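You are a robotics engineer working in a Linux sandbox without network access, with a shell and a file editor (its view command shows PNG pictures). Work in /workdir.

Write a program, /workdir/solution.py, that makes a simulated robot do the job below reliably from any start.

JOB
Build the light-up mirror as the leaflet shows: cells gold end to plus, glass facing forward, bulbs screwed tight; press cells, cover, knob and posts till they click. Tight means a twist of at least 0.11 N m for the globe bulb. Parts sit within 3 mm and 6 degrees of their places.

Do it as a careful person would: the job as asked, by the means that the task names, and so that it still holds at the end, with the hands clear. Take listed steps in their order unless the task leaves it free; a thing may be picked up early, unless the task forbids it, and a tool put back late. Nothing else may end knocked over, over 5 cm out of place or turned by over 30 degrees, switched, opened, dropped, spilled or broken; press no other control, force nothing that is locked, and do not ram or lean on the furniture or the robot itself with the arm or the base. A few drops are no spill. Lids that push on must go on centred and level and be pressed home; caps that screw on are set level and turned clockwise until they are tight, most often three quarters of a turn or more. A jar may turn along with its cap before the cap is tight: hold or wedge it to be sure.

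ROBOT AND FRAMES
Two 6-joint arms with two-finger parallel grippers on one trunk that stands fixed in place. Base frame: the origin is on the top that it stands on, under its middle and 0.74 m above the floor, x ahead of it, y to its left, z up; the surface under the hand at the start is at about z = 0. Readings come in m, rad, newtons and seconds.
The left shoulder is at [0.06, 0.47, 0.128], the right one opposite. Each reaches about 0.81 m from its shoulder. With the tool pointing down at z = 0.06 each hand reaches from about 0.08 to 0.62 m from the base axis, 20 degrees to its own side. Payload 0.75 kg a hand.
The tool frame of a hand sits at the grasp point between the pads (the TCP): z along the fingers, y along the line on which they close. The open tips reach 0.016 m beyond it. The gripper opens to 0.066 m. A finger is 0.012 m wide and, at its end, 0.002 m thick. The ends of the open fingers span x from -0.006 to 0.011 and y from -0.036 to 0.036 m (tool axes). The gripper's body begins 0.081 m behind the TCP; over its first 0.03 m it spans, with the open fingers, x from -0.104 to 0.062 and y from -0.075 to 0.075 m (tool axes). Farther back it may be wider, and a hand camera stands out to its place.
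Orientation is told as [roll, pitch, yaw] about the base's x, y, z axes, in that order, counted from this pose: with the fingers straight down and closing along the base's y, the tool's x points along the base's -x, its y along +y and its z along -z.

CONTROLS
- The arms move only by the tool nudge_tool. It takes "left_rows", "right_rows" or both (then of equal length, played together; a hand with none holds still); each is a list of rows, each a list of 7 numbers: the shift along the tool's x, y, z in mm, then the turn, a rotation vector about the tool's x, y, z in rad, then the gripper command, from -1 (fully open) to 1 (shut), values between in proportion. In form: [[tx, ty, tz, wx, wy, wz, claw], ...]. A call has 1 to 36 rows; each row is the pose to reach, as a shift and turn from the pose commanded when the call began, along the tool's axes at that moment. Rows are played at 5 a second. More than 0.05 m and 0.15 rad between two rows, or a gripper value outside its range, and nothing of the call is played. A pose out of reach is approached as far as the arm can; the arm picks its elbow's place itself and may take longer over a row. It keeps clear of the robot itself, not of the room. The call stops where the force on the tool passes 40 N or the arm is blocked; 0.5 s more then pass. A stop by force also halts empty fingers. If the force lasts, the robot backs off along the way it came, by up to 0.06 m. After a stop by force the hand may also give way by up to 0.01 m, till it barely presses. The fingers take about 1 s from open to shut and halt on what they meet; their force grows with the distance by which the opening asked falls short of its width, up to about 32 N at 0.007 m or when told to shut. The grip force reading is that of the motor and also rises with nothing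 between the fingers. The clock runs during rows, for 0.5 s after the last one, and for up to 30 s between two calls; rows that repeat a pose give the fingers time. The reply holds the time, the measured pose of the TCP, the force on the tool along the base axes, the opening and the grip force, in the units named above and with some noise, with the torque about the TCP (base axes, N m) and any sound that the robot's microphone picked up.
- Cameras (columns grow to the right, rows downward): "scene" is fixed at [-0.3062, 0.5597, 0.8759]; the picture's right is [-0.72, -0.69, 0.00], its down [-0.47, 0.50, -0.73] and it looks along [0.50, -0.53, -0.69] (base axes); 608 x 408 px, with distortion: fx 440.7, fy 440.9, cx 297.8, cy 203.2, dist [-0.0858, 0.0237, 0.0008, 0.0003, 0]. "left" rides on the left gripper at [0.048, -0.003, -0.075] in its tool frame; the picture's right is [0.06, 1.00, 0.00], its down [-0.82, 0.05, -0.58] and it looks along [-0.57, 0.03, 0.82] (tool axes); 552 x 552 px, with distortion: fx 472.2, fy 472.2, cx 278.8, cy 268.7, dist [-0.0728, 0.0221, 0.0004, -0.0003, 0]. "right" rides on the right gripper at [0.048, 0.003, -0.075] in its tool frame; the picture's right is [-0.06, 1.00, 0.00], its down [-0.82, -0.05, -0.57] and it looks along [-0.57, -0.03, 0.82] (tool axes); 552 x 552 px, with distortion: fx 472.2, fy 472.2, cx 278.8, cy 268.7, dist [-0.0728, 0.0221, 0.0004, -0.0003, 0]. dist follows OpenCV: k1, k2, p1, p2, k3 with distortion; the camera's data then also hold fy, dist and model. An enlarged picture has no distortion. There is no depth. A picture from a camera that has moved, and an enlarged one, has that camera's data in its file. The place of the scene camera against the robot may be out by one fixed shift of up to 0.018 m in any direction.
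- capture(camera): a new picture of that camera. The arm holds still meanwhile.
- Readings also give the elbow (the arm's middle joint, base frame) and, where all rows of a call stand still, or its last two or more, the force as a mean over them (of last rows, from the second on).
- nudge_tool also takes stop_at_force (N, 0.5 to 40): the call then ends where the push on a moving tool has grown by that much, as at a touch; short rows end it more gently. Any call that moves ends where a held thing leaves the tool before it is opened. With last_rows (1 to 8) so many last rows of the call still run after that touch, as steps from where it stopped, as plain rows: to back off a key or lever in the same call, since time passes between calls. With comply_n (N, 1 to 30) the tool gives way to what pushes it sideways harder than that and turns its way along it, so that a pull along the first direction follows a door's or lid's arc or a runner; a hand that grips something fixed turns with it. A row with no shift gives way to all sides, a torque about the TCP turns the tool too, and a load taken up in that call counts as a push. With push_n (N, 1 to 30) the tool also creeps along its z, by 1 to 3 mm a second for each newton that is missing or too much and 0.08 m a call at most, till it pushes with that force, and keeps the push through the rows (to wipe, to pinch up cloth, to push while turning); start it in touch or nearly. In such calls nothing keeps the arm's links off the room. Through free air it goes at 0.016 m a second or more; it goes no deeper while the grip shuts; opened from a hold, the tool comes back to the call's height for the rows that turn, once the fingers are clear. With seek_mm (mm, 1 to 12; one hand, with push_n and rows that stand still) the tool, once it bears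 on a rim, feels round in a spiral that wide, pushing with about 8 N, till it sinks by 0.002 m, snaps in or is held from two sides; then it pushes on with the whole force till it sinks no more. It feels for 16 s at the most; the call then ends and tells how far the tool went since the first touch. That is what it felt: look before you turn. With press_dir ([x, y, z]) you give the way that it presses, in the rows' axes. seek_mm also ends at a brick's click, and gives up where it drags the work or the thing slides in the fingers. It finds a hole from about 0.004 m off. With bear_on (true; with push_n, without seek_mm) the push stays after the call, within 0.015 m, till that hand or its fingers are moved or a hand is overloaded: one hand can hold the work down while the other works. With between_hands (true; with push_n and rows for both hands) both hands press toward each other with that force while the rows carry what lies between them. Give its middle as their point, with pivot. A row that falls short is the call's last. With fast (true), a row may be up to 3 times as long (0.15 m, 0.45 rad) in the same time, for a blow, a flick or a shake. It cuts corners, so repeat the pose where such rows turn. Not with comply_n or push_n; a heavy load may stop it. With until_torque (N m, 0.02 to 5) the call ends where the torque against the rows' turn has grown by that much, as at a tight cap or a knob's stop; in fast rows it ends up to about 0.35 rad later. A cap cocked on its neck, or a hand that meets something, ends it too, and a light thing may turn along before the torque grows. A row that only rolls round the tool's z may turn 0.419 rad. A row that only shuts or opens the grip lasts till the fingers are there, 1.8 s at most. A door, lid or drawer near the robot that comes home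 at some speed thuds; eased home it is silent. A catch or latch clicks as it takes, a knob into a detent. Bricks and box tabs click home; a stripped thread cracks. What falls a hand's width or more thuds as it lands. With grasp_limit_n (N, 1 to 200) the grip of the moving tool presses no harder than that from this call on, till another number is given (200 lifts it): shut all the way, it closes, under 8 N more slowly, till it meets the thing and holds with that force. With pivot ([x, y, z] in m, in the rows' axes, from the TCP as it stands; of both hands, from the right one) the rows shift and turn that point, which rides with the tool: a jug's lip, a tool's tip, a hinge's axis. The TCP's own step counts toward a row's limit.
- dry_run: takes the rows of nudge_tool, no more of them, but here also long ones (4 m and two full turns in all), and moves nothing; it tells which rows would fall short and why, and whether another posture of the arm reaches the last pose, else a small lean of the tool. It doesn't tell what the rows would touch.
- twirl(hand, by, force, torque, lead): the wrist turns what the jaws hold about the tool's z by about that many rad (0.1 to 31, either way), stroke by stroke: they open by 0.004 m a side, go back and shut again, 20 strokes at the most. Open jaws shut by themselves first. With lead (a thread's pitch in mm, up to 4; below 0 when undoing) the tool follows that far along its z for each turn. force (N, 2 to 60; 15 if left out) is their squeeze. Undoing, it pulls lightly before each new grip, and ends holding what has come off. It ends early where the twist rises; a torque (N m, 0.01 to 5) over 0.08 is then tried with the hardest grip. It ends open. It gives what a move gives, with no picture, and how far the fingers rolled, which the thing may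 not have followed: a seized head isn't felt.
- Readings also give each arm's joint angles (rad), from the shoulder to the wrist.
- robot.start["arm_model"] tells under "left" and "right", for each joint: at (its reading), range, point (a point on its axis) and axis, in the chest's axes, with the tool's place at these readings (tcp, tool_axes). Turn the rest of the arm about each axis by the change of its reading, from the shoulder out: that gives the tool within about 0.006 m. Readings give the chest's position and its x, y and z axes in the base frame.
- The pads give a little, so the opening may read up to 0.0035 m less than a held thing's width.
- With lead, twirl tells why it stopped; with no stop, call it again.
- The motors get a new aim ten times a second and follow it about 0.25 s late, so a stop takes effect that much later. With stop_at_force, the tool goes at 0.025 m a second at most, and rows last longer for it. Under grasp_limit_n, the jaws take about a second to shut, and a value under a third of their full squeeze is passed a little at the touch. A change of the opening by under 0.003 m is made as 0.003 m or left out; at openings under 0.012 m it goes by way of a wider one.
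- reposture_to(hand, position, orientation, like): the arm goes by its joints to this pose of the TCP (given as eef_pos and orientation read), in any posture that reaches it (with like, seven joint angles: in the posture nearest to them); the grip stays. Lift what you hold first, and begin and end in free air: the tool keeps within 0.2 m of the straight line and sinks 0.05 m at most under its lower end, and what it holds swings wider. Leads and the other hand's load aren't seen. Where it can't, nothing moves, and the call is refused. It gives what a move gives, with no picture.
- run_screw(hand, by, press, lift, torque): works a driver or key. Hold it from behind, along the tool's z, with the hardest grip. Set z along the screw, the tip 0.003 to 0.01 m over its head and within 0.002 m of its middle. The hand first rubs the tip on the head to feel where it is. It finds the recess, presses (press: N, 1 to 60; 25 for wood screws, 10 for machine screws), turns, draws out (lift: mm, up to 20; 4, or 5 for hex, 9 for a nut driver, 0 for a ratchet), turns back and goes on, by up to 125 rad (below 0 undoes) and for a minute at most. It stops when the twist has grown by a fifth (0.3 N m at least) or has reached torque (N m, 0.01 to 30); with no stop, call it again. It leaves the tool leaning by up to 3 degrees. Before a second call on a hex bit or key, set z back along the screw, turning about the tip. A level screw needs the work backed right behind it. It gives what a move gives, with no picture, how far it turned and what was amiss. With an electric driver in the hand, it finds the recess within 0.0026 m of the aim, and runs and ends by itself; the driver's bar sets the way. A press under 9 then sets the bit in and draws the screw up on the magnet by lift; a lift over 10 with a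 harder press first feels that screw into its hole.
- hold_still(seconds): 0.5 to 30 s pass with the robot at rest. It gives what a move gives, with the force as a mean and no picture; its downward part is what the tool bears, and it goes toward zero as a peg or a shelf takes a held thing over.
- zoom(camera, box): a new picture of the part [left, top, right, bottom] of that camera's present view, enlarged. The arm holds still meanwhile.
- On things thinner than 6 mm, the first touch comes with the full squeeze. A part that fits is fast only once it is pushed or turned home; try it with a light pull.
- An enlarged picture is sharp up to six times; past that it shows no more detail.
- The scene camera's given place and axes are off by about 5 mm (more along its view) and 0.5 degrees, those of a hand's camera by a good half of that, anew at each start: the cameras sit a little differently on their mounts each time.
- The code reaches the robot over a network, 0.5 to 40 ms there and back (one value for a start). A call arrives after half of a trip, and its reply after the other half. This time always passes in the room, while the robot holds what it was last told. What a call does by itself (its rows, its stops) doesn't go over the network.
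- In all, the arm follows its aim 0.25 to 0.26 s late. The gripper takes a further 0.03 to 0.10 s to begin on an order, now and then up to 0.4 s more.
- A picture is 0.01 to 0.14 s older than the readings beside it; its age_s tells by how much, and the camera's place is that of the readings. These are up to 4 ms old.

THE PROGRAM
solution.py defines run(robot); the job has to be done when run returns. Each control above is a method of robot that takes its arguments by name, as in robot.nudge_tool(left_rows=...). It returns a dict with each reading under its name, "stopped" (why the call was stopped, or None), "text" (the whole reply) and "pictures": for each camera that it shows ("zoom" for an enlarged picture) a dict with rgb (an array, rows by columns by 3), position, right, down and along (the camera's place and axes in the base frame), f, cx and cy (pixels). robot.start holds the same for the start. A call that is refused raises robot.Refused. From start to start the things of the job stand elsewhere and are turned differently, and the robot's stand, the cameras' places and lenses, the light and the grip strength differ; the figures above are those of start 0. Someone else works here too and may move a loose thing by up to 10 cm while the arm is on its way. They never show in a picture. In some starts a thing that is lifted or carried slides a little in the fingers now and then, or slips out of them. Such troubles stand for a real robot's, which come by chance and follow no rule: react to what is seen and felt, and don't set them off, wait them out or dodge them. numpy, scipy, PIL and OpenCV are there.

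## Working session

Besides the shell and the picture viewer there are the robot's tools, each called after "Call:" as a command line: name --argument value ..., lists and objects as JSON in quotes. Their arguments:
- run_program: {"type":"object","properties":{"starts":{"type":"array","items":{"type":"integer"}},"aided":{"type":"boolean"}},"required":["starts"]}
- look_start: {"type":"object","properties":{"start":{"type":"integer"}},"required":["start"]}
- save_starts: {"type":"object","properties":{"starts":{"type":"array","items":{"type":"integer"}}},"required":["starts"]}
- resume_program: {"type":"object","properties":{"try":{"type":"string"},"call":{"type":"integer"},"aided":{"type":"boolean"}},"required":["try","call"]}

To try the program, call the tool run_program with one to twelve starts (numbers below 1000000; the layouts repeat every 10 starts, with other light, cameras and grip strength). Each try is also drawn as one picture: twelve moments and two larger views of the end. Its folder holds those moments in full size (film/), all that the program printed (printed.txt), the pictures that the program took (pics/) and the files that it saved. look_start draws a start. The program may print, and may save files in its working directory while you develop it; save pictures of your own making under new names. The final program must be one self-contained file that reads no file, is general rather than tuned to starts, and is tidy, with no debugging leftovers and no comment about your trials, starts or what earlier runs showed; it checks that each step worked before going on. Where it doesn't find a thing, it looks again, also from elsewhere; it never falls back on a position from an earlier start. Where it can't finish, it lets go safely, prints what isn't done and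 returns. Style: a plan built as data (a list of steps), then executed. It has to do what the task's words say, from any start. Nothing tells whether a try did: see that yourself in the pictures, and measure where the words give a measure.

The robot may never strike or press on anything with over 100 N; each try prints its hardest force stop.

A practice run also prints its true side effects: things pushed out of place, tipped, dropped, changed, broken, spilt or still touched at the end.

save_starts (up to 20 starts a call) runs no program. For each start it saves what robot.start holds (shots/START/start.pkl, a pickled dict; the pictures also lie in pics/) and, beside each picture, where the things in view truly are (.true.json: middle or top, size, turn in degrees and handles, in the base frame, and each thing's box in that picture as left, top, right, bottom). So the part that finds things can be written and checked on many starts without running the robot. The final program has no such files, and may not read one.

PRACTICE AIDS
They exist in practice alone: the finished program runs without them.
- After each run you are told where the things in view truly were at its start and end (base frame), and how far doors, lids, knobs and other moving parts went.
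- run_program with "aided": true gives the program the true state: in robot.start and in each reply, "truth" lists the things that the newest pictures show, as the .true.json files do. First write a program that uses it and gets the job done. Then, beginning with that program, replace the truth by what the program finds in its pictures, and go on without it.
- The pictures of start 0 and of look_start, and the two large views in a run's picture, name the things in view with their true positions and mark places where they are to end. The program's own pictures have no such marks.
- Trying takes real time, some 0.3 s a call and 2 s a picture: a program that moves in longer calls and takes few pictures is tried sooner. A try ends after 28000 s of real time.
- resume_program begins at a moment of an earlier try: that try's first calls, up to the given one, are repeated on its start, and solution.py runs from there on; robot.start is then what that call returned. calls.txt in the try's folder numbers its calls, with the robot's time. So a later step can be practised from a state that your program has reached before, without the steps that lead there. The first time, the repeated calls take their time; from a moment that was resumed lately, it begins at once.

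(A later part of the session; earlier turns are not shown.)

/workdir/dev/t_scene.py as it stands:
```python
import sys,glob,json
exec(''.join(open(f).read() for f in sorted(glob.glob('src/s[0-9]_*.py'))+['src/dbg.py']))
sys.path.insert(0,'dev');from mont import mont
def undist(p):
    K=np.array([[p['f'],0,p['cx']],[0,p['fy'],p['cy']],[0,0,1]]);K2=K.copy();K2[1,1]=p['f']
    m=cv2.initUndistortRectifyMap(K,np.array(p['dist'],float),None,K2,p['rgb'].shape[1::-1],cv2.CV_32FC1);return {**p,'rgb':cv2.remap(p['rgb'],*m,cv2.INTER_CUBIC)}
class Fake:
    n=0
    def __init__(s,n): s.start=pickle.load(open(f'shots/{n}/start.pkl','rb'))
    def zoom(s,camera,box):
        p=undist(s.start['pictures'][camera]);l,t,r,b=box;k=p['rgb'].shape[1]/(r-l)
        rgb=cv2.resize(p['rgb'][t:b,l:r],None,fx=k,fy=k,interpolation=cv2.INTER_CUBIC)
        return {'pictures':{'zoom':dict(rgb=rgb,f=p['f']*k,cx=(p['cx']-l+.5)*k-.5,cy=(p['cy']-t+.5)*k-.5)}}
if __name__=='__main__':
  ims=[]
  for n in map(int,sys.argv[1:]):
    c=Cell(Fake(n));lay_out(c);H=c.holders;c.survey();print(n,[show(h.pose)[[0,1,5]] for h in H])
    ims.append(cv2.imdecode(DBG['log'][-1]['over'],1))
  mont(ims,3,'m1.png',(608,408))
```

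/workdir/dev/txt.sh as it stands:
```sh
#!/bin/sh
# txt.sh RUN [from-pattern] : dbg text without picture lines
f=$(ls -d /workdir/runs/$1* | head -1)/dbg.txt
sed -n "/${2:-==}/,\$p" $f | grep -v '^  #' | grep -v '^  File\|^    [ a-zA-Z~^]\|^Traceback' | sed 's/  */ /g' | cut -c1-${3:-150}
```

```bash
cd /workdir; cat src/s3_arm.py
```

```text
# ---------------------------------------------------------------- arms

JOINTS = [0, 1, 3, 4, 5, 6]
STIFFNESS = np.array([43, 265, 227, 15, 74, 10]) * 1000.0       # N mm per rad
SLACK = np.array([1.2, 1.2, 1.5, 4, 4, 4]) / 1000               # joint errors that change with the posture
SIDEWAYS = np.array([1, 0, 0, 1, 0, 1], bool)                   # joints that may rest while the hand goes down
MOUNT = spread((2.3, 2.3, 3.5), 0.4)                            # how far a hand's camera may be from its given place
OPEN = 66.0
PADS, TIPS = np.array([2.5, 0, 8]), np.array([3.5, 0, 16])     # in the tool frame
FINGERS_DOWN = turned(Y, np.pi)
FINGER = [(x, y, 16) for x in (-2.5, 9.7) for y in (-0.8, 3.8)] + [(x, y, -15) for x in (-14, 17) for y in (0, 17)] \
    + [(x, y, z) for x in (-28, 31) for y in (2, 27) for z in (-48, -80)]
FINGER_SOLIDS = [Solid(np.array(FINGER) * (1, k, 1)) for k in (1, -1)]
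HAND_SOLIDS = [Solid(corners((-24, -78, -106), (24, 78, -74))), Solid(corners((20, -14, -100), (66, 14, -64))),
               Solid(corners((-106, -34, -150), (-45, 34, -95))), Solid(corners((-40, -40, -230), (40, 40, -100)))]
TIP_BALLS = np.array([(3 + k * x, r, z, r) for x, z, r in ((4.2, 12.5, 3), (5.5, 4, 4.5), (7, -6, 6.5), (8, -17, 9))
                      for k in (1, -1)])
FINGER_BALLS = np.array([(-9, 12, -32, 13), (11, 12, -32, 13), (-15, 14, -55, 15), (17, 14, -55, 15)])
HAND_BALLS = np.array([(x, y, -92, 17) for x in (-9, 9) for y in (-62, -37, -12, 12, 37, 62)]
                      + [(48, 0, -78, 15), (-78, 14, -122, 30), (-78, -14, -122, 30)]
                      + [(0, 0, -130, 36), (0, 0, -180, 40)])


def pointing(place, heading, lean=0.0):
    """A tool pose whose camera looks towards heading and whose fingers lean that way (degrees)."""
    return pose(place, Z * heading * DEG) @ turned(Y, -lean * DEG) @ FINGERS_DOWN


def reading(reply, side):
    roll, pitch, yaw = reply[side + "_orientation"]
    place = np.array(reply[side + "_eef_pos"]) * 1000
    return pose(place, Z * yaw) @ turned(Y, pitch) @ turned(X, roll) @ FINGERS_DOWN


class Arm:
    """One arm. Poses are true poses of the tool, as far as they are known; joints are as the motors read."""

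    def __init__(self, cell, side):
        start, belief = cell.robot.start, cell.belief
        model, chest = start["arm_model"][side], np.array(start["chest position"]) * 1000
        self.cell, self.side = cell, side
        self.home, self.limits = np.array(model["at"])[JOINTS], np.array(model["range"])[JOINTS]
        self.pivots = np.array(model["point"])[JOINTS] * 1000 + chest
        self.axes = np.array([unit(axis) for axis in np.array(model["axis"])[JOINTS]])
        self.twists = np.array([np.r_[np.c_[np.cross(np.eye(3), axis), np.cross(pivot, axis)], np.zeros((1, 4))]
                                for pivot, axis in zip(self.pivots, self.axes)])
        self.tool = frame(*model["tool_axes"], np.array(model["tcp"]) * 1000 + chest)
        self.foot = np.array([(*self.pivots[0, :2], z, radius) for z, radius in ((0, 85), (50, 70), (110, 55))])
        self.base = Link(belief, np.eye(4), spread((3, 3, 2), (0.5, 0.5, 0.7)))
        self.offsets = Link(belief, np.eye(4), np.array([1, 1, 1, 3, 3, 3]) * DEG)
        self.slack = Link(belief, np.eye(4), SLACK)
        self.camera = Camera(belief, side, start["pictures"][side], self, reading(start, side), MOUNT)
        self.fingers = Thing(belief, "fingers", None, self, pose(), spread(0.05, 0.02))
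        self.joints, self.fingers.known = self.home, True
        self.read(start)
        self.aim, self.lag, self.trend, self.command = self.joints, np.zeros(6), np.zeros(6), None
        self.drag = np.array([[-3, -26, -9, -3, -4, -3], [3, 0, 5, 3, 4, 3]]) / 1000
        self.opening, self.adrift = OPEN, True

    # kinematics

    def _chain(self, joints):
        """The tool's pose, and a point on and the axis of each joint."""
        angles = (joints - self.home)[:, None, None]
        steps = np.eye(4) + np.sin(angles) * self.twists + (1 - np.cos(angles)) * self.twists @ self.twists
        for k in range(1, 6):
            steps[k] = steps[k - 1] @ steps[k]
        pivots = (steps[:, :3, :3] @ self.pivots[:, :, None])[..., 0] + steps[:, :3, 3]
        return steps[5] @ self.tool, pivots, (steps[:, :3, :3] @ self.axes[:, :, None])[..., 0]

    def _invert(self, goal, joints):
        for _ in range(25):
            m, pivots, axes = self._chain(joints)
            miss = np.r_[goal[:3, 3] - m[:3, 3], rotation_vector(goal @ inverse(m))]
            if norm(miss[:3]) < 0.01 and norm(miss[3:]) < 5e-5:
                return joints
            step = np.linalg.lstsq(np.c_[np.cross(axes, m[:3, 3] - pivots), axes].T, miss, rcond=None)[0]
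            joints = joints + step * min(1, 0.4 / abs(step).max())
        return None

    def _true_chain(self, joints):
        base = pose(self.base.error[:3], self.base.error[3:])
        m, pivots, axes = self._chain(joints + self.offsets.error + self.slack.error)
        return base @ m, apply(base, pivots), axes @ base[:3, :3].T

    def locate(self):
        m, pivots, axes = self._true_chain(self.joints)
        jacobian = self.base.after(None)[1]
        jacobian[:, self.offsets.at] = jacobian[:, self.slack.at] = np.c_[np.cross(pivots, axes), axes].T
        return m, jacobian

    def pose_at(self, joints):
        return self._true_chain(joints)[0]

    @property
    def pose(self):
        return self.pose_at(self.joints)

    @property
    def pads(self):
        """The frame whose x-y plane lies between the pads, with its x level."""
        across = self.pose[:3, 1]
        level = np.cross(Z, across)
        return frame(level, np.cross(across, level), across, apply(self.pose, PADS))

    def solve(self, goal, near=None, margin=0.04):
        """The joints that truly put the tool at goal, or None."""
        error = self.offsets.error + self.slack.error
        if near is None:
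            bearing = np.arctan2(*(goal[:2, 3] - self.pivots[0, :2])[::-1])
            sideways = pose(turn=-Z * bearing)[:3, :3] @ goal[:3, 1]
            roll = np.arctan2(-sideways[0], sideways[1]) * -(self.axes[5] @ self.tool[:3, 2])
            near = np.array([bearing * self.axes[0, 2], 0, 1.8, 0, 1.3, roll])
        joints = self._invert(inverse(pose(self.base.error[:3], self.base.error[3:])) @ goal, near + error)
        return joints - error if joints is not None and self.allows(joints - error, margin) else None

    def allows(self, joints, margin):
        """Whether the joints are within their ranges, with wrist and elbow bent."""
        inside = (joints > self.limits[:, 0] + margin) & (joints < self.limits[:, 1] - margin)
        return inside.all() and joints[4] > 0.2 and joints[2] > 0.15

    # the room that it takes

    def balls(self, joints, opening=None, tips=True):
        """Balls (centre, radius) that enclose the fingers, the rest of the hand and the arm."""
        m, pivots, _ = self._true_chain(joints)
        half = (self.width if opening is None else opening) / 2
        finger = np.vstack([TIP_BALLS, FINGER_BALLS]) if tips else FINGER_BALLS
        hand = np.vstack([(finger + (0, half, 0, 0)) * (1, k, 1, 1) for k in (1, -1)] + [HAND_BALLS])
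        limbs = np.vstack([np.linspace(pivots[1], pivots[2], 6)[3:], np.linspace(pivots[2], pivots[4], 6)])
        return np.vstack([np.c_[apply(m, hand[:, :3]), hand[:, 3]], np.c_[limbs, np.full(9, 42)]])

    def bodies(self, camera):
        """What of this arm may stand in a camera's way, as poses with solids."""
        m = self.pose
        bodies = [(m @ pose(Y * k * self.width / 2), [solid]) for k, solid in zip((1, -1), FINGER_SOLIDS)]
        if camera is not self.camera:
            _, pivots, _ = self._true_chain(self.joints)
            cube = corners([-38] * 3, [38] * 3)
            limbs = [Solid(np.vstack([pivots[a] + cube, pivots[b] + cube])) for a, b in ((1, 2), (2, 4))]
            bodies += [(m, HAND_SOLIDS), (np.eye(4), limbs)]
        return bodies

    # moving

    def read(self, reply):
        joints = np.array(reply[self.side + "_joint angles"])[JOINTS]
        finer = self._invert(reading(reply, self.side), joints)
        joints = finer if finer is not None and abs(finer - joints).max() < 0.02 else joints
        self.slack.fade(np.exp(-norm(joints - self.joints) / 0.7), SLACK)
        self.joints, self.width = joints, reply[self.side + "_width"] * 1000
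        self.force, self.torque = norm(reply[self.side + "_ft_force"]), reply[self.side + "_wrist_torque"][2]

    def synchronise(self):
        """Makes the commanded pose known, in free air."""
        m = self._chain(self.joints)[0]
        r = (m @ FINGERS_DOWN)[:3, :3]
        angles = [np.arctan2(r[2, 1], r[2, 2]), -np.arcsin(r[2, 0]), np.arctan2(r[1, 0], r[0, 0])]
        self.aim, self.lag = self.joints, np.zeros(6)
        self.command = m
        with suppress(self.cell.robot.Refused):
            self.cell.call("reposture_to", hand=self.side, position=list(m[:3, 3] / 1000), orientation=angles,
                           like=list(np.insert(self.joints, 2, 0)))
            self.command, self.adrift = m, False

    def _drag(self, joints):
        """How far the command must lead each joint against friction, going down and going up."""
        pivots = self._chain(joints)[1]
        return self.drag * (1, norm((pivots[4] - pivots[1])[:2]) / 400, 1, 1, 1, 1)

    def play(self, path, leads=None, **options):
        """Plays one row for each set of joints. The command leads them by their friction, and further by leads.
        False if the torque that was asked for ended it."""
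        commands, last = [], self.command
        for k, joints in enumerate(path):
            self.aim, self.trend = joints, np.clip(self.trend + joints - self.aim, -0.001, 0.001)
            self.lag = np.select([self.trend <= -0.001, self.trend >= 0.001], self._drag(joints), self.lag)
            lead = self.lag + (0 if leads is None else leads[k])
            command = self._chain(np.clip(joints + lead, *(self.limits + (0.012, -0.012)).T))[0]
            step = inverse(last) @ command
            count = int(max(norm(step[:3, 3]) / 48, norm(rotation_vector(step)) / 0.145)) + 1
            commands += [last @ partly(step, i / count) for i in range(1, count + 1)]
            commands[-1] = last = command
        for done in range(0, len(commands), 36):
            steps = [inverse(self.command) @ command for command in commands[done:done + 36]]
            rows = [[*map(float, np.r_[s[:3, 3], rotation_vector(s)]), 1 - self.opening / 33] for s in steps]
            reply = self.cell.call("nudge_tool", **{self.side + "_rows": rows}, **options)
            if "until_torque" in options and "torque" in str(reply["stopped"]):
                return False
            if reply["stopped"] or "out of reach" in reply["text"]:
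                self.lose_track()
                raise Trouble(f"the {self.side} arm was stopped")
            self.command = commands[done + len(steps) - 1]
        return True

    def lose_track(self):
        """After a stop of either arm, the commanded pose is known only roughly."""
        self.command, self.aim, self.adrift = self._chain(self.joints)[0], self.joints, True
        self.lag, self.trend = np.zeros((2, 6))

    def grip(self, opening, force=200):
        self.opening = float(np.clip(opening, 0, OPEN))
        for _ in range(3):
            before = self.width
            rows = [[0, 0, 0, 0, 0, 0, 1 - self.opening / 33]] * 2
            self.cell.call("nudge_tool", **{self.side + "_rows": rows}, grasp_limit_n=force)
            if abs(self.width - self.opening) < 1.5 or abs(self.width - before) < 0.5:
                break

    def straight(self, goal, step=6.0):
        """The joints along a straight line from the present aim to goal."""
        start = self.pose_at(self.aim)
        way = inverse(start) @ goal
        count = int(max(norm(way[:3, 3]) / step, norm(rotation_vector(way)) * 150 / step)) + 1
        path = [self.aim]
        for share in np.arange(1, count + 1) / count:
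            path.append(self.solve(start @ partly(way, share), path[-1], 0.015))
            if path[-1] is None:
                raise NoWay(f"the {self.side} arm cannot reach")
        return path[1:]

    def slide(self, goal, step=6.0):
        path = self.straight(goal, step)
        self.play(path + path[-1:])

    def rise(self, height, step=6.0):
        self.slide(raised(self.pose_at(self.aim), height), step)

    def settle(self, goal, sway=0.02):
        """Comes to rest at goal from a little above, with every joint turning the way it will on going down,
        and learns from the miss how the friction holds the joints back."""
        joints, above = self.solve(goal, self.aim, 0.02), self.solve(raised(goal, 10), self.aim, 0.0)
        if joints is None or above is None:
            raise NoWay(f"the {self.side} arm cannot reach")
        back = 1.5 * (above - joints)
        back = np.where(back < -0.002, -1, 1) * np.maximum(abs(back), sway * np.array([0.8, 0.6, 0.8, 1, 1, 1]))
        if self.pose_at(joints + back)[2, 3] < goal[2, 3] + 6:
            back += above - joints
        start = np.clip(joints + back, *(self.limits + (0.012, -0.012)).T)
        self.play([*np.linspace(self.aim, start, 4)[1:], *np.linspace(start, joints, 9), *[joints] * 3])
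        way, scale = ((back < 0).astype(int), np.arange(6)), self._drag(joints)[0] / self.drag[0]
        self.drag[way] += np.clip(np.where(SIDEWAYS, 0.3, 0.45) * (joints - self.joints) / scale, -0.012, 0.012)
        self.drag += np.maximum(0, self.drag[0] - self.drag[1] + 0.001) * [[-0.5], [0.5]]

    def steady(self, goal, play, marks=((0, 0, 0),)):
        """Settles again and again, till these points of the tool lie within play of their aim, seen from above."""
        for attempt in range(8):
            self.settle(goal)
            miss = apply(self.pose, marks) - apply(goal, marks)
            note("   steady", miss.ravel(), (self.joints - self.aim) * 1000)
            if norm(miss[:, :2], axis=1).max() < play * (0.8 + attempt / 10) and abs(miss[:, 2]).max() < 2.5:
                break
        self.aim = np.where(SIDEWAYS, self.joints, self.aim)
        self.lag[SIDEWAYS] = self.trend[SIDEWAYS] = 0

    def roll(self, angle, drop=0.0, step=0.3, **options):
        """Turns the last joint clockwise, seen from above, while the hand sinks by drop. False if it was stopped."""
        end = self.solve(raised(self.pose_at(self.aim), -drop), self.aim, 0.0) if drop else self.aim
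        end = end + np.eye(6)[5] * angle * np.sign(self.axes[5] @ self.tool[:3, 2])
        path = list(np.linspace(self.aim, end, int(abs(angle) / step) + 2)[1:])
        return self.play(path + path[-1:], **options)

    def twist(self, torque):
        """Turns on, bit by bit, till the hand bears that torque at rest, and relaxes. Tells whether it got there."""
        for _ in range(30):
            self.roll(0.012)
            note("twist", self.joints[5], self.torque)
            if reached := self.torque > torque:
                break
        self.roll(-0.8 * abs(self.aim[5] - self.joints[5]))
        return reached

    def bearing(self):
        """About how hard the hand bears down, in N, from how far it is held above its aim."""
        m, pivots, axes = self._true_chain(self.joints)
        give = (np.cross(axes, m[:3, 3] - pivots)[:, 2] ** 2 / STIFFNESS).sum()
        return (m[2, 3] - self.pose_at(self.aim)[2, 3]) / max(give, 0.6)

    def _level(self):
        """Takes the height that the hand has for its aim."""
        place = self.pose_at(self.aim)
        joints = self.solve(raised(place, self.pose[2, 3] - place[2, 3]), self.aim, 0.0)
        self.aim = self.aim if joints is None else joints

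    def ease(self):
        """Ceases to bear down: each joint rests where it is."""
        self.aim, self.trend, self.lag = self.joints, np.zeros(6), self._drag(self.joints).mean(0)
        self.play([self.aim] * 2)

    def bear_down(self, at, until):
        """Bears down ever harder on the point at, without straying sideways, until that function is true."""
        trim, lead = np.zeros((2, 6))
        for force in range(6, 49, 3):
            self._level()
            if until() or self.force > 33:
                break
            _, pivots, axes = self._true_chain(self.aim)
            trim += 0.5 * (self.aim - self.joints)
            before, lead = lead, trim - force * np.cross(axes, at - pivots)[:, 2] / STIFFNESS
            self.play([self.aim] * 4, [(before + lead) / 2] + [lead] * 3)
            note("press", force, self.force, self.pose[:3, 3] - self.pose_at(self.aim)[:3, 3], self.cell.heard)
        self.play([self.aim] * 3, [lead / 2, 0, 0])

    def travel(self, goal, margins=(22, 15, 9)):
        """Goes to goal through free air, the slower the less room there is."""
        joints = self.solve(goal)
        if joints is None:
            raise NoWay(f"the {self.side} arm cannot reach")
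        if self.adrift:
            self.synchronise()
        margin, stops = next(((m, stops) for m in margins if (stops := self.cell.route(self, joints, m))), (0, None))
        if not stops:
            raise NoWay(f"the {self.side} arm has no free way")
        note(f"narrow way {margin}" if margin < 22 else None)
        path, last = [], self.aim
        for stop in stops:
            path += list(np.linspace(last, stop, int(self.span(last, stop) / (2 * margin - 6)) + 2)[1:])
            last = stop
        path[-1:] = list(np.linspace(path[-2] if len(path) > 1 else self.aim, joints, 3)[1:])
        self.play(path + [joints])

    def span(self, a, b):
        """About how far the hand goes between two sets of joints."""
        reach = norm((self._chain((a + b) / 2)[0][:3, 3] - self.pivots[0])[:2])
        return norm((b - a) * (reach, reach, 350, 280, 280, 280))
```

```bash
cd /workdir; sh dev/txt.sh 036_start85 '== 3 knob' 190 | grep -v 'steady\|  down\|press ' | head -70
```

```text
grasp right 0/0 1.28 44 [ 1.2 2.2 19. 90. -155.9 0. ] [-30. -30. 30.5 0. 0. 0. ]
fetch miss [0.13 0.45 0.52]
at grasp [-0.35 -0.04 0.41]
 ! 263 nudge_tool {'stopped': 'let fall'}
DROP 3 knob 53.32
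<run_path>.Trouble: the right arm was stopped

PRINT knob: the right arm was stopped
hunt knob 0.81 [([ 87.8, -328.3, 21.2, -1.8, -3.8, -51.1]), ([ 87.8, -327.9, 21. , -0.9, -2.8, -33.5]), ([ 88. , -327.3, 21.1, 0.6, -4.4, 15.2])]
hunted knob 0 0.9 [ 87.6 -327.7 23.5 4.4 -0.4 169.1] nests [np.float64(0.85)] 1
grasp right 3/0 2.59 44 [ 2.5 0. 19. 0. -180. 0. ] [-30. -30. 30.5 0. 0. 0. ]
 ! 297 nudge_tool {'right hand out of reach, approached as far as the arm can': "row 12 (row 12: the arm would meet the robot's body; short by 0.004 m and 0.0 rad)"}
<run_path>.Trouble: the right arm was stopped

PRINT knob: the right arm was stopped
grasp right 1/0 2.52 44 [ 2.2 1.2 19. 46.6 -173.9 0. ] [-30. -30. 30.5 0. 0. 0. ]
 ! 312 nudge_tool {'right hand out of reach, approached as far as the arm can': "row 12 (row 12: the arm would meet the robot's body; short by 0.004 m and 0.0 rad)"}
<run_path>.Trouble: the right arm was stopped

PRINT knob: the right arm was stopped
grasp right 1/0 2.58 44 [ 2.2 -1.3 19. 46.6 173.9 0. ] [-30. -30. 30.5 0. 0. 0. ]
 ! 326 nudge_tool {'right hand out of reach, approached as far as the arm can': "row 10 (row 10: the arm would meet the robot's body; short by 0.004 m and 0.0 rad)"}
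<run_path>.Trouble: the right arm was stopped

PRINT knob: the right arm was stopped
grasp right 1/0 2.69 44 [ 1.2 2.2 19. 90. -155.9 0. ] [-30. -30. 30.5 0. 0. 0. ]
fetch miss [ 0.59 -0.01 0.38]
 ! 348 nudge_tool {'right hand out of reach, approached as far as the arm can': "row 4 (row 4: the arm would meet the robot's body; short by 0.007 m and 0.0 rad)"}
<run_path>.Trouble: the right arm was stopped

PRINT knob: the right arm was stopped
grasp right 1/0 2.7 44 [ 1.2 -2.2 19. 90. 155.9 0. ] [-30. -30. 30.5 0. 0. 0. ]
fetch miss [ 0.16 -0.21 -0.8 ]
 ! 365 nudge_tool {'right hand out of reach, approached as far as the arm can': "row 5 (row 5: the arm would meet the robot's body; short by 0.005 m and 0.0 rad)"}
<run_path>.Trouble: the right arm was stopped

PRINT knob: the right arm was stopped
PRINT LOST the knob cannot be fitted
grasp left 18/18 2.97 40 [ 0. 0.1 130.4 117.6 117.6 -18.6] [ 45. -100. 6. 0. 0. 0.]
fetch miss [-0.55 0.75 -1.09]
at grasp [ 0.33 0.92 -0.6 ]
held 19.0 [ 0.3 1.5 -0.4 0.2 -0.1 0.3]
held 19.0 [ 0.2 2.1 -0.3 0.4 -0.1 0.2]
held 19.0 [ 0.2 0.5 -1.1 -0.1 -0.1 0.1]
held 19.0 [ 0.2 0.6 -1.4 -0.2 -0.1 0.1]
hover [ 0.15 -0.73 25.06]
 down [ 0.4 -0.7 20.65] -0.21 []
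 down [ 0.54 -0.89 15.84] 0.4 []
 down [-0.11 -1.49 5. ] 2.03 []
 down [ 0.08 -1.67 2.5 ] 3.83 []
 down [ 0.54 -1.97 1.68] 5.2 []
 down [ 0.64 -2.89 1.65] 6.54 []
 down [ 0.86 -7.33 1.28] 7.58 []
 down [ 1.26 -9.09 1.06] 8.57 []
 down [ 1.31 -10.07 0.94] 9.5 []
 down [ 1.3 -10.46 0.94] 10.44 []
 down [ 1.3 -10.46 0.94] 11.41 []
held 19.0 [ 1. -2.7 -1.4 -2. -0.5 0.1]
lowered [-0.52 -4.98 1.54]
 ! 434 nudge_tool {'heard': 'snap'}
left [-0. -0.4 -0.1 -0.4 -0. 0.1]
grasp left 0/0 0.32 40 [ 0. -2.5 130. 127.3 127.3 0. ] [ 45. 100. 6. 0. 0. 0.]
fetch miss [ 0.04 -0.78 -0.57]
at grasp [-0.83 0.13 1.61]
 ! 459 nudge_tool {'stopped': 'let fall'}
DROP 5 post 30.11
<run_path>.Trouble: the left arm was stopped

PRINT post: the left arm was stopped
hunt post 0.8 [([ 81.9, 254.5, 5.3, 0. , -0. , 16.3]), ([ 82.6, 254.6, 5.9, 0.3, 0.2, -164.5]), ([ 82.8, 253.7, 14. , -0.6, -1.2, 11.5])]
```

```bash
cd /workdir; cat src/s4_cell.py
```

```text
# ---------------------------------------------------------------- the work cell

WORK_AREA = np.array([200.0, 0, 25]), (140, 400)    # middle and half size of the table within reach
POLE = np.array([(0, 0, z, 52) for z in (0, 50)] + [(-0.4 * k, 0, 80 + k, 42) for k in range(0, 500, 40)])
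FLAT = spread((1, 1, 0), (0, 0, 0.4))               # how well a thing on the table stays put
HOLDER_TURNS = np.arange(-36, 37, 4) * DEG


def over(holder, points):
    """Whether each point lies over a holder."""
    return holder.shape.solids[0].gap(apply(inverse(holder.pose), points * (1, 1, 0))) < 1


class Cell:
    """The robot and the things round it."""

    def __init__(self, robot):
        self.robot, self.belief = robot, Belief()
        self.arms = [Arm(self, side) for side in ("left", "right")]
        self.scene = Camera(self.belief, "scene", robot.start["pictures"]["scene"], None, np.eye(4), spread(11, 0.5))
        self.table = Thing(self.belief, "table", None)
        self.things, self.holders, self.backdrop, self.heard = [], [], [], []
        self.nests = defaultdict(list)      # for each kind of part, the hosts and places that are made for it
        self.vision, self.chance, self.resting = Vision(self), np.random.default_rng(0), True

    def call(self, control, **arguments):
        reply = getattr(self.robot, control)(**arguments)
        if control != "zoom":
            self.resting = False
            for arm in self.arms:
                arm.read(reply)
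                if reply["stopped"]:
                    arm.lose_track()
        if reply.get("heard"):
            self.heard.append(reply["heard"])
        return reply

    def come_to_rest(self):
        """Waits till the arms have ceased to sway, so that their readings go with the next picture."""
        for _ in range(0 if self.resting else 4):
            before = [arm.joints for arm in self.arms]
            self.call("hold_still", seconds=0.5)
            sway = max(arm.span(joints, arm.joints) for arm, joints in zip(self.arms, before))
            self.resting = sway < 0.45
            if sway < 1.2:
                break

    def add(self, name, shape, parent=None, place=np.eye(4), deviation=FLAT):
        self.things.append(Thing(self.belief, name, shape, parent, place, deviation))
        self.nests[name].append((parent, place))
        return self.things[-1]

    def other(self, arm):
        return self.arms[1 - self.arms.index(arm)]

    def nearest_arms(self, place):
        return sorted(self.arms, key=lambda arm: norm(arm.pivots[0] - place[:3, 3]))

    def contents(self, holder):
        return [thing for thing in self.things if thing.parent is holder]

    def family(self, thing):
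        """A thing with all that rests in it."""
        return [thing] + [member for part in self.contents(thing) for member in self.family(part)]

    # keeping clear

    def clearance(self, ignore, more=()):
        """A function that tells about how far each of some points is from the things, the trunk and more balls."""
        balls = np.vstack([POLE, *(arm.foot for arm in self.arms), *more])
        solids = [(t.pose, solid) for t in self.things if t.known and t not in ignore for solid in t.shape.solids]
        faces = [solid.faces @ inverse(place) for place, solid in solids + self.backdrop] + [[(0, 0, 0, np.inf)]]
        firsts, faces = np.cumsum([0] + [len(f) for f in faces[:-1]]), np.vstack(faces)

        def distances(points):
            to_solids = np.maximum.reduceat(points @ faces[:, :3].T + faces[:, 3], firsts, axis=1).min(1)
            return np.minimum(to_solids, (cdist(points, balls[:, :3]) - balls[:, 3]).min(1))
        return distances

    def gauge(self, arm, ignore=(), opening=None, others=(), alone=False, tips=True):
        """A function that tells, for joints of the arm, the least gap between it (with its load) and all else."""
        load, other = self.contents(arm), self.other(arm)
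        postures = () if alone else (other.joints, *others)
        distances = self.clearance([*load, *ignore], [other.balls(joints) + (0, 0, 0, 10) for joints in postures])
        carried = [apply(inverse(arm.pose) @ t.pose, t.shape.outline(AFAR)[0][::9]) for t in load if t not in ignore]
        carried = np.vstack(carried + [np.zeros((0, 3))])

        def gap(joints):
            balls = arm.balls(joints, opening, tips)
            if len(carried):
                balls = np.vstack([balls, np.c_[apply(arm.pose_at(joints), carried), np.zeros(len(carried))]])
            return (np.minimum(distances(balls[:, :3]), balls[:, 2]) - balls[:, 3]).min()
        return gap

    def route(self, arm, goal, margin):
        """Stops, in joints, of a way to goal that keeps that margin from everything, except near its ends; or None."""
        gap = self.gauge(arm)
        start = arm.aim
        least = [min(margin, gap(end) - 1.5) for end in (start, goal)]

        def clear(a, b):
            count = int(arm.span(a, b) / (margin / 2)) + 2
            for joints in self.chance.permutation(np.linspace(a, b, count)):
                needed = min(low + margin * arm.span(end, joints) / 150 for end, low in zip((start, goal), least))
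                if gap(joints) < min(margin, needed):
                    return False
            return True

        def exits(end):
            """Joints, above and nearer to the shoulder, that can be reached straight from end."""
            m = arm.pose_at(end)
            inward = (arm.pivots[0] - m[:3, 3]) * (1, 1, 0)
            shifts = [Z * up + inward * share for up in (15, 45, 90, 140, 200) for share in (0, 0.12, 0.3)]
            found = [arm.solve(pose(shift) @ m, end) for shift in shifts]
            return [end] + [joints for joints in found if joints is not None and clear(end, joints)]

        if gap(goal) < -3:
            return None
        if clear(start, goal):
            return [goal]
        ups, downs = exits(start), exits(goal)
        ways = [[up, down] for up in ups for down in downs]
        for scatter in (0.1, 0.2, 0.3, 0.4, 0.5):
            for way in sorted(ways, key=lambda w: sum(map(arm.span, [start, *w], [*w, goal]))):
                if all(map(clear, way, way[1:])):
                    return [*way, goal]
            ways = []
            for _ in range(80):
                up, down = self.chance.choice(ups), self.chance.choice(downs)
                between = up + (down - up) * self.chance.uniform(0, 1, 6)
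                between += self.chance.normal(0, scatter, 6) * (1, 1, 1, 0, 1, 0)
                ways += [[up, between, down]] if arm.allows(between, 0.05) else []
        return None

    def withdraw(self, arm):
        """Takes an arm to its own side, out of the other's way."""
        side = np.sign(arm.pivots[0, 1])
        rest = pointing(arm.pivots[0] * (1, 1, 0) + (230, -side * 90, 290), -side * 35)
        if norm(arm.pose[:3, 3] - rest[:3, 3]) > 40:
            arm.travel(rest)

    # looking

    def view(self, arm, target, bearing, elevation, distance):
        """The tool pose from which the arm's camera sees target, looking towards bearing and down by elevation."""
        forward = pose(turn=Z * bearing * DEG)[:3, :3] @ (np.cos(elevation * DEG), 0, -np.sin(elevation * DEG))
        tool = pointing((0, 0, 0), bearing, 90 - elevation - 33)
        return pose(target - forward * distance - apply(tool, arm.camera.link.anchor[:3, 3])) @ tool

    def tour(self, arm, target, things, count, distances=(170, 215, 270), elevations=(20, 35, 50, 65), margin=22,
             others=()):
        """Takes the arm to well separated places from which it sees most of the things near target; yields at each."""
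        gap = self.gauge(arm, others=others)
        points = np.vstack([target] + [apply(t.pose, t.shape.outline(AFAR)[0]) for t in things])
        points = points[np.argsort(norm(points - target, axis=1))[:len(points) // 2 + 1:3]]
        bodies = [(t.pose, t.shape.solids) for t in self.things if t.known and t not in things]
        bodies += self.other(arm).bodies(arm.camera)
        outward = np.arctan2(*(target - arm.pivots[0])[1::-1]) / DEG
        offers = []
        for bearing in outward + np.arange(-75, 76, 15):
            for elevation in elevations:
                for distance in distances:
                    tool = self.view(arm, target, bearing, elevation, distance)
                    joints = arm.solve(tool, margin=0.1)
                    room = 0 if joints is None or joints[4] < 0.35 or abs(joints[5]) > 1.8 else gap(joints)
                    if room < margin:
                        continue
                    eye = (tool @ arm.camera.link.anchor)[:3, 3]
                    merit = (0.05 + unhidden(eye, points, bodies).mean()) * (distances[0] / distance) ** 0.8
                    merit *= (1 - abs(elevation - elevations[1]) / 150) * min(1, room / 50) ** 0.4
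                    offers.append((merit, unit(eye - target), tool))
                    break
        seen = []
        while offers and len(seen) < count:
            offers.sort(key=lambda offer: offer[0] * min([1.0] + [norm(offer[1] - direction) for direction in seen]))
            _, direction, tool = offers.pop()
            try:
                arm.travel(tool, (22,))
            except NoWay:
                continue
            seen.append(direction)
            yield

    def calibrate(self, arm):
        """Finds how the hand's camera sits against the fingers: the best match from many first guesses."""
        views, results, fingers = [], [], arm.fingers
        for opening in (36, OPEN):
            arm.grip(opening)
            views.append((self.vision.snap(arm.camera), finger_shape(arm.width)))
        undo = self.vision.remember(fingers)
        while len(results) < 300 and not any(match > 1.95 for match, _ in results):
            guess, match = self.belief.mean.copy(), 0
            guess[arm.camera.link.at] = self.chance.normal(0, MOUNT * 1.2)
            for picture, shape in views:
                fingers.shape = shape
                match += self.vision.fit(picture, [fingers], guess, 7)[fingers].edges
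                guess = None
            results.append((match, self.vision.remember(fingers)))
            note(DBG.setdefault("cal", []).append((match, arm.camera.link.error[:3].copy())))
            undo()
        max(results, key=first)[1]()
        note("calibration", calsum())

    def pin(self, picture, holder):
        """Fits a picture of a holder, and searches if the nearest match is poor. Tells how well it matches."""
        undo = self.vision.remember(holder)
        sight = self.vision.fit(picture)[holder]
        if sight.edges < 0.8:
            undo()
            self.vision.acquire(picture, self.family(holder), holder.pose, 70, np.arange(-12, 13, 3) * DEG, 3)
            sight = self.vision.fit(picture)[holder]
        if sight.edges > 0.7:
            self.vision.balance(picture, holder)
        return sight.edges

    def survey(self):
        """Finds the holders and what is in them from afar, or else by going over the table with a hand's camera."""
        middle, reach = WORK_AREA
        for camera in chain([self.scene], *(self.sweep(middle + Y * y) for y in (250, -250, 0))):
            picture = self.vision.snap(camera, *((middle, 700) if camera is self.scene else ()))
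            for holder in self.holders:
                if not holder.known:
                    holder.hang(None, pose(middle * (1, 1, 0)), FLAT)
                    self.vision.acquire(picture, self.family(holder), pose(middle), reach, HOLDER_TURNS, 5, FLAT * 30)
                    if holder.known:
                        self.vision.balance(picture, holder)
            if all(holder.known for holder in self.holders):
                return
        raise Trouble("the kit is not to be seen")

    def sweep(self, target, things=(), count=2, distances=(340, 390, 290), elevations=(50, 65, 80)):
        """Takes a hand that holds nothing to places well above target, and yields its camera at each."""
        arm = min((arm for arm in self.arms if not self.contents(arm)), key=lambda arm: norm(arm.pivots[0] - target))
        if not self.contents(self.other(arm)):
            self.withdraw(self.other(arm))
        for _ in self.tour(arm, target, things, count, distances, elevations, 40):
            yield arm.camera

    def check_holder(self, holder, picture, sights):
        """Searches for a holder that the picture should show and does not. Tells whether it is found to have moved."""
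        bar = sights[holder].quality + 0.1 if sights[holder].good else 0
        if sights[holder].length < 150 or bar > 0.75:
            return False
        return self.vision.acquire(picture, self.family(holder), holder.pose, 120, HOLDER_TURNS, 5, FLAT * 30, bar) > 0

    def holder_under(self, point):
        """The holder that a point is over, or the table."""
        return next((holder for holder in self.holders if over(holder, point)), self.table)

    def heights(self, points):
        """The height of the holder or table under each point."""
        heights = np.zeros(len(points))
        for holder in self.holders:
            heights[over(holder, points)] = holder.shape.solids[0].corners[:, 2].max()
        return heights

    def free_places(self, part):
        """Poses, picked by chance, in which a part could rest clear of all else, each with what it would rest on."""
        middle, reach = WORK_AREA
        rests, outline = part.shape.rests, part.shape.outline(AFAR)[0][::9]
        distances = {holder: self.clearance([part, holder]) for holder in (self.table, *self.holders[1:])}
        for spot in middle + self.chance.uniform(-0.9, 0.9, (1500, 3)) * (*reach, 0):
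            spot[2], holder = self.heights(spot[None])[0], self.holder_under(spot)
            place = part.shape.resting(rests[self.chance.integers(len(rests))], self.chance.uniform(0, 7), spot)
            points = apply(place, outline)
            cramped = any(norm((spot - arm.pivots[0])[:2]) < 220 for arm in self.arms)
            if holder in distances and not cramped and distances[holder](points).min() > 20:
                if (self.heights(spot + 1.2 * (points - spot)) == spot[2]).all():
                    yield holder, place

    def take_stock(self, picture):
        """Fits a picture, and searches it for holders that have moved."""
        sights = self.vision.fit(picture)
        if any([self.check_holder(holder, picture, sights) for holder in self.holders]):
            sights = self.vision.fit(picture)
        return sights

    def hunt(self, part, spot):
        """Searches for a part near spot, from afar and then from close by. Gives the best match and its pose.
        A place that is made for the part wins if it matches about as well."""
        hunt, part.known = Hunt(self, part), False
        for camera in chain(self.sweep(spot, count=3), [self.scene]):
            picture = self.vision.snap(camera, *((spot, 420) if camera is self.scene else ()))
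            self.take_stock(picture)
            hunt.add(picture)
        places = hunt.refine(hunt.scan(spot, 170, 5) + hunt.nests + [part.pose])
        note("hunt", part.name, hunt.match(places[0]), [show(p) for p in places])
        part.hang(self.table, places[0], FLAT)
        part.known, spot = True, part.middle
        for camera in self.sweep(spot, [part], 4, (190, 240, 300), (35, 50, 65)):
            picture = self.vision.snap(camera, spot, 110 + 2 * norm(np.ptp(part.shape.corners(), axis=0)))
            self.vision.fit(picture, [t for t in self.things if t is not part])
            hunt.add(picture)
        nests = [nest for nest in hunt.nests if norm(apply(nest, part.shape.middle()) - spot) < 80]
        place = hunt.refine(places + hunt.scan(spot, 24, 3) + nests)[0]
        note("hunted", part.name, 0, hunt.match(place), show(place), "nests", [round(hunt.match(n), 2) for n in nests], keep_hunt(hunt, place))
        return max([(hunt.match(place), place)] + [(hunt.match(nest) + 0.03, nest) for nest in nests], key=first)

    def confirm(self, thing, spot):
        """Looks from several sides near spot till a picture shows a thing at its believed place."""
        for camera in chain(self.sweep(spot, [thing], 3), [self.scene]):
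            sight = self.take_stock(self.vision.snap(camera, *((spot, 350) if camera is self.scene else ())))[thing]
            if sight.good and sight.quality > 0.6:
                return True
        return False

    def find(self, thing, loose):
        """Makes sure of a thing's place; a loose one may lie anywhere on the table."""
        spots = [WORK_AREA[0] + (x, y, 0) for y in (-150, 150, -400, 400) for x in (-130, 110)]
        spots = sorted([thing.middle * (1, 1, 0) + Z * 25] + spots, key=lambda spot: norm((spot - thing.middle)[:2]))
        found = thing.known and self.confirm(thing, thing.middle)
        if not found and loose:
            results = []
            while spots and not any(match > 0.72 for match, _ in results):
                results.append(self.hunt(thing, spots.pop(0)))
            match, place = max(results, key=first)
            thing.hang(self.holder_under(apply(place, thing.shape.middle())), place, spread(0.7, 2))
            found = thing.known = match > 0.62
        if not found and not any(self.confirm(thing, spot) for spot in spots):
            raise Lost(f"the {thing.name} is not to be seen")
        for arm in self.arms:
            if not self.contents(arm):
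                self.withdraw(arm)
```

```bash
cd /workdir; grep -h "meet the robot" runs/*/dbg.txt | sed 's/.*hand out of reach//' | cut -c1-170 | sort | uniq -c | sort -rn | head; grep -l "meet the robot" runs/*/dbg.txt; echo; grep -h "out of reach" runs/03*/dbg.txt | grep -v "meet the robot" | cut -c1-250 | head; cat dev/t_fake.py | head -80
```

```text
      2 , approached as far as the arm can': "row 5 (row 5: the arm would meet the robot's body; short by 0.006 m and 0.0 rad)"}
      2 , approached as far as the arm can': "row 3 (row 3: the arm would meet the robot's body; short by 0.004 m and 0.0 rad)"}
      2 , approached as far as the arm can': "row 22 (row 22: the arm would meet the robot's body; short by 0.009 m and 0.07 rad)"}
      2 , approached as far as the arm can': "row 12 (row 12: the arm would meet the robot's body; short by 0.004 m and 0.0 rad)"}
      2 , approached as far as the arm can': "row 1 (row 1: the arm would meet the robot's body; short by 0.004 m and 0.017 rad)"}
      1 , approached as far as the arm can': "row 7 (row 7: the arm would meet the robot's body; short by 0.007 m and 0.0 rad)"}
      1 , approached as far as the arm can': "row 7 (row 7: the arm would meet the robot's body; short by 0.006 m and 0.0 rad)"}
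      1 , approached as far as the arm can': "row 5 (row 5: the arm would meet the robot's body; short by 0.005 m and 0.0 rad)"}
      1 , approached as far as the arm can': "row 5 (row 5: the arm would meet the robot's body; short by 0.004 m and 0.017 rad)"}
      1 , approached as far as the arm can': "row 5 (row 5: the arm would meet the robot's body; short by 0.004 m and 0.0 rad)"}
runs/028_start51/dbg.txt
runs/028_start52/dbg.txt
runs/028_start54/dbg.txt
runs/029_start30/dbg.txt
runs/030_start44/dbg.txt
runs/030_start45/dbg.txt
runs/030_start48/dbg.txt
runs/033_start72/dbg.txt
runs/033_start76/dbg.txt
runs/036_start68/dbg.txt
runs/036_start85/dbg.txt

   ! 1596 nudge_tool {'left hand out of reach, approached as far as the arm can': "row 22 (row 22: the arm can't take that pose from this posture; short by 0.016 m and 0.07 rad)"}
   ! 1000 nudge_tool {'left hand out of reach, approached as far as the arm can': "row 26 (row 26: the arm can't take that pose from this posture; short by 0.024 m and 0.052 rad)"}
# kinematic dry run without pictures: checks reach, routes and grasps
exec(open('dev/t_scene.py').read().split("if __name__")[0])
import json
class Ideal(Fake):
    def __init__(s,n): super().__init__(n);s.state={k:v for k,v in s.start.items()};s.state.update(stopped=None,text='',left_wrist_torque=[0,0,.4],right_wrist_torque=[0,0,.4]);s.cmd={};s.rows=0
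    def _set(s,side,m):
        a=[a for a in s.cell.arms if a.side==side][0];q=a._invert(m,a.joints if a.command is None else a.aim);assert q is not None
        s.cmd[side]=m;q=q-a.lag;m=a._chain(q)[0];r=(m@FINGERS_DOWN)[:3,:3]
        s.state[side+'_eef_pos']=m[:3,3]/1000;s.state[side+'_orientation']=[np.arctan2(r[2,1],r[2,2]),-np.arcsin(r[2,0]),np.arctan2(r[1,0],r[0,0])];s.state[side+'_joint angles']=np.insert(q,2,0)
    def reposture_to(s,hand,position,orientation,like): s._set(hand,reading({hand+'_eef_pos':position,hand+'_orientation':orientation},hand));return dict(s.state)
    Refused=ValueError
    def hold_still(s,**k): return dict(s.state)
    def twirl(s,**k): return dict(s.state,stopped='tight')
    def nudge_tool(s,**k):
        for side in('left','right'):
            if side+'_rows' in k:
                r=k[side+'_rows'][-1];s.rows+=len(k[side+'_rows'])+2.5;s.state['clock']=s.rows/5
                if side in s.cmd: s._set(side,s.cmd[side]@pose(r[:3],r[3:6]))
                s.state[side+'_width']=max((1-r[6])*.033,s.hold if r[6]==1 else 0)
        return dict(s.state,stopped='torque' if 'until_torque' in k else None)
def only(robot): return range(17)
Cell.calibrate=lambda s,a:None
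Vision.snap=lambda s,*a,**k:None
Vision.balance=lambda *a:None
Vision.fit=lambda s,*a,**k:defaultdict(lambda:Sight(100,1,1))
def acq(s,p,things,*a,**k):
    if not things[0].known:
        t=json.load(open(f'shots/{N}/pics/000_scene.true.json'));t=t if isinstance(t,list) else t['things'];nm={'bulb tray':'bulb holder','frame tray':'frame holder'}.get(things[0].name)
        x=[x for x in t if x['name']==nm]
        things[0].hang(None,pose((x[0]['centre'][0]*1000,x[0]['centre'][1]*1000,0),Z*(x[0]['yaw']+90)*DEG) if x else pose((176,0,0)),FLAT)
    for t in things: t.known=True
    return True
Vision.acquire=acq
Arm.bear_down=lambda s,*a:s.cell.heard.append("snap") if s.opening<1 and not s.cell.contents(s) or np.random.rand()<.5 else None
Vision.follow=lambda s,*a,**k:defaultdict(lambda:Sight(100,1,1))
_ci=Cell.__init__
def ci(s,robot):
    _ci(s,robot);robot.robot.cell=s
    for a in s.arms: s.belief.mean[a.offsets.at]=np.random.default_rng(N+len(a.side)).normal(0,1,6)*np.array([1,1,1,3,3,3])*DEG*ERR
Cell.__init__=ci
_fi=Fitting.attempt
def fi(s): s.cell.robot.robot.hold=s.kind.width/1000;_fi(s)
Fitting.attempt=fi
DBG['dir']='/tmp';ERR=float(sys.argv[1])
for N in map(int,sys.argv[2:]):
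    TXT.clear();r=Ideal(N);r.hold=0;run(r);_print(N,r.state['clock'],[' '.join(l.split()[1:3]) for l in TXT if l.startswith(('grasp','narrow'))])
```

```bash
cd /workdir; sh dev/txt.sh 036_start85 '== 8 bulb' 190 | grep -v 'steady\|  down\|press ' | head -50; echo -----; sh dev/txt.sh 036_start68 '== 3 knob' 190 | grep -v 'steady\| down\|press ' | head -24
```

```text
== 8 bulb set call 859 1711.4
grasp right 26/26 4.03 51 [ 1. 1.8 42. -78.2 135.5 18.1] [ 0. 93. 23.5 0. 0. 0. ]
fetch miss [-0.8 0.21 -0.73]
at grasp [0.25 1.23 1.05]
 ! 875 nudge_tool {'stopped': 'let fall'}
DROP 8 bulb 27.4
<run_path>.Trouble: the right arm was stopped

PRINT bulb: the right arm was stopped
== 8 bulb set call 875 1753.5
hunt bulb 0.75 [([ 226.2, -216.6, 8.9, 5.3, -25.1, 23.5]), ([ 227.7, -223.8, 8. , 0.1, -24.6, 0.3]), ([ 208.1, -238.7, 7.7, -17.3, -14.8, -97.8])]
hunted bulb 0 0.79 [ 202.8 -214.5 7.5 18.4 -9.4 124.8] nests [np.float64(0.75)] 4
grasp right 9/26 5.03 51 [ -2. -0. 42. 175.4 0. -40.5] [ -0. 93. 23.5 -0. 0. -90. ]
fetch miss [-0.27 -0.64 -0.65]
at grasp [0.73 0.78 2.02]
held 28.9 [ 0.9 0.8 -0.9 1.2 -2.6 0.9]
held 28.9 [ 1.2 0.8 -0.7 1.3 -2.5 0.9]
held 28.9 [ 6.7 1. -0.3 1.4 -9.6 0.9]
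<run_path>.NoWay: the right arm cannot reach

PRINT bulb: the right arm cannot reach
== 8 bulb set call 930 1912.5
held 28.9 [ 6.8 0.8 -0.3 1.3 -10.8 0.9]
held 28.9 [ 16.4 0.4 3.1 0.6 -24. 0.9]
held 28.9 [ 15.9 0.2 2.1 0.2 -23. 1. ]
hover [-0.36 0.35 23.16]
 down [-1. -0.22 16.96] -0.58 []
 down [-0.51 -0.12 13.4 ] 3.08 []
 down [ 3.25 3.18 11.64] 9.2 []
 down [6.66 3.72 9.36] 14.63 []
held 28.2 [ 14.9 0.1 0.9 -0.1 -22. 1. ]
lowered [ 5.01 -0.38 10.21]
held 28.2 [ 20.4 0. 2.9 -0. -33.8 1.1]
hover [ 0.02 -0.84 23.34]
 down [ 0.35 -1.16 18.24] 1.45 []
 down [ 0.06 -1.18 11.72] 0.76 []
 down [5.12 0.58 3.74] 6.93 []
 down [ 7.17 -0.62 -1.83] 6.01 []
held 28.2 [ 19.3 -0.2 0.4 -0.1 -31.7 1.1]
grasp right 10/26 4.87 51 [ -2. 0. 42. 175.4 0. -40.5] [ 0. 93. 23.5 -0. 0. -90. ]
<run_path>.Trouble: it is not where it was

PRINT bulb: it is not where it was
== 8 bulb set call 999 2034.6
hunt bulb 0.69 [([ 191.7, -198.1, 30.5, 97.6, -32.4, 112.5]), ([ 194.3, -195.8, 27. , 89.6, -33.9, 112.6])]
hunted bulb 0 0.71 [ 194.7 -196.2 25. 87.4 -31.4 116.1] nests [np.float64(0.28)] 5
hunt bulb 0.68 [([ 193.9, -196.6, 29.9, 96.3, -35.1, 109.8]), ([ 196.7, -196.9, 19.7, 78.4, -30.6, 117.8]), ([ 195.9, -196.9, 21.7, 82.5, -31.5, 116.5])]
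hunted bulb 0 0.7 [ 195.1 -196.1 24.9 86.7 -31.8 115.7] nests [np.float64(0.28)] 6
hunt bulb 0.55 [([ 253.5, -243.5, 24.7, -21.6, -65.2, -32.2]), ([ 254. , -241.5, 23.7, -19.1, -63.7, -29.7]), ([ 253.4, -241.8, 20.4, -17.9, -58.9, -30.5])]
hunted bulb 0 0.69 [ 193.2 -198.4 28.5 94.5 -30.4 115.8] nests [np.float64(0.25)] 7
-----
grasp right 0/0 1.27 44 [ 0. 2.5 19. 127.3 -127.3 -0. ] [-30. -30. 30.5 0. 0. 0. ]
fetch miss [ 0.28 0.11 -0.1 ]
at grasp [-0.35 0.4 -0.18]
 ! 252 nudge_tool {'stopped': 'let fall'}
DROP 3 knob 52.15
<run_path>.Trouble: the right arm was stopped

PRINT knob: the right arm was stopped
hunt knob 0.86 [([ 101.1, -328.2, 24. , 7.6, -4.8, 115.4]), ([ 101.7, -328.3, 25. , 6.2, -6.3, 89.5]), ([ 101. , -327.9, 23.7, 8.8, -4.3, 128. ])]
hunted knob 0 0.89 [ 101.7 -329.3 24. -0. -0.1 -37.4] nests [np.float64(0.77)] 1
grasp right 0/0 1.13 44 [ 0. 2.5 19. 127.3 -127.3 0. ] [-30. -30. 30.5 0. 0. 0. ]
fetch miss [-0.14 -1.12 0.89]
 ! 289 nudge_tool {'right hand out of reach, approached as far as the arm can': "row 1 (row 1: the arm would meet the robot's body; short by 0.003 m and 0.0 rad)"}
<run_path>.Trouble: the right arm was stopped

PRINT knob: the right arm was stopped
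grasp right 2/0 1.75 44 [ -1.2 2.2 19. 155.9 -90. -0. ] [-30. -30. 30.5 0. 0. 0. ]
fetch miss [-0.04 -0.06 -0.56]
at grasp [0.09 0.21 0.74]
held 25.0 [-0.1 -0.1 0.8 0.7 0. 0.3]
held 24.6 [-0.2 -0. 0.4 0.5 0. 0.3]
held 24.6 [-0.1 0. 0.1 0.4 0. 0.3]
held 24.6 [-0.5 0.6 0. -0.1 0. 0.2]
hover [-0.43 0.14 12.96]
```

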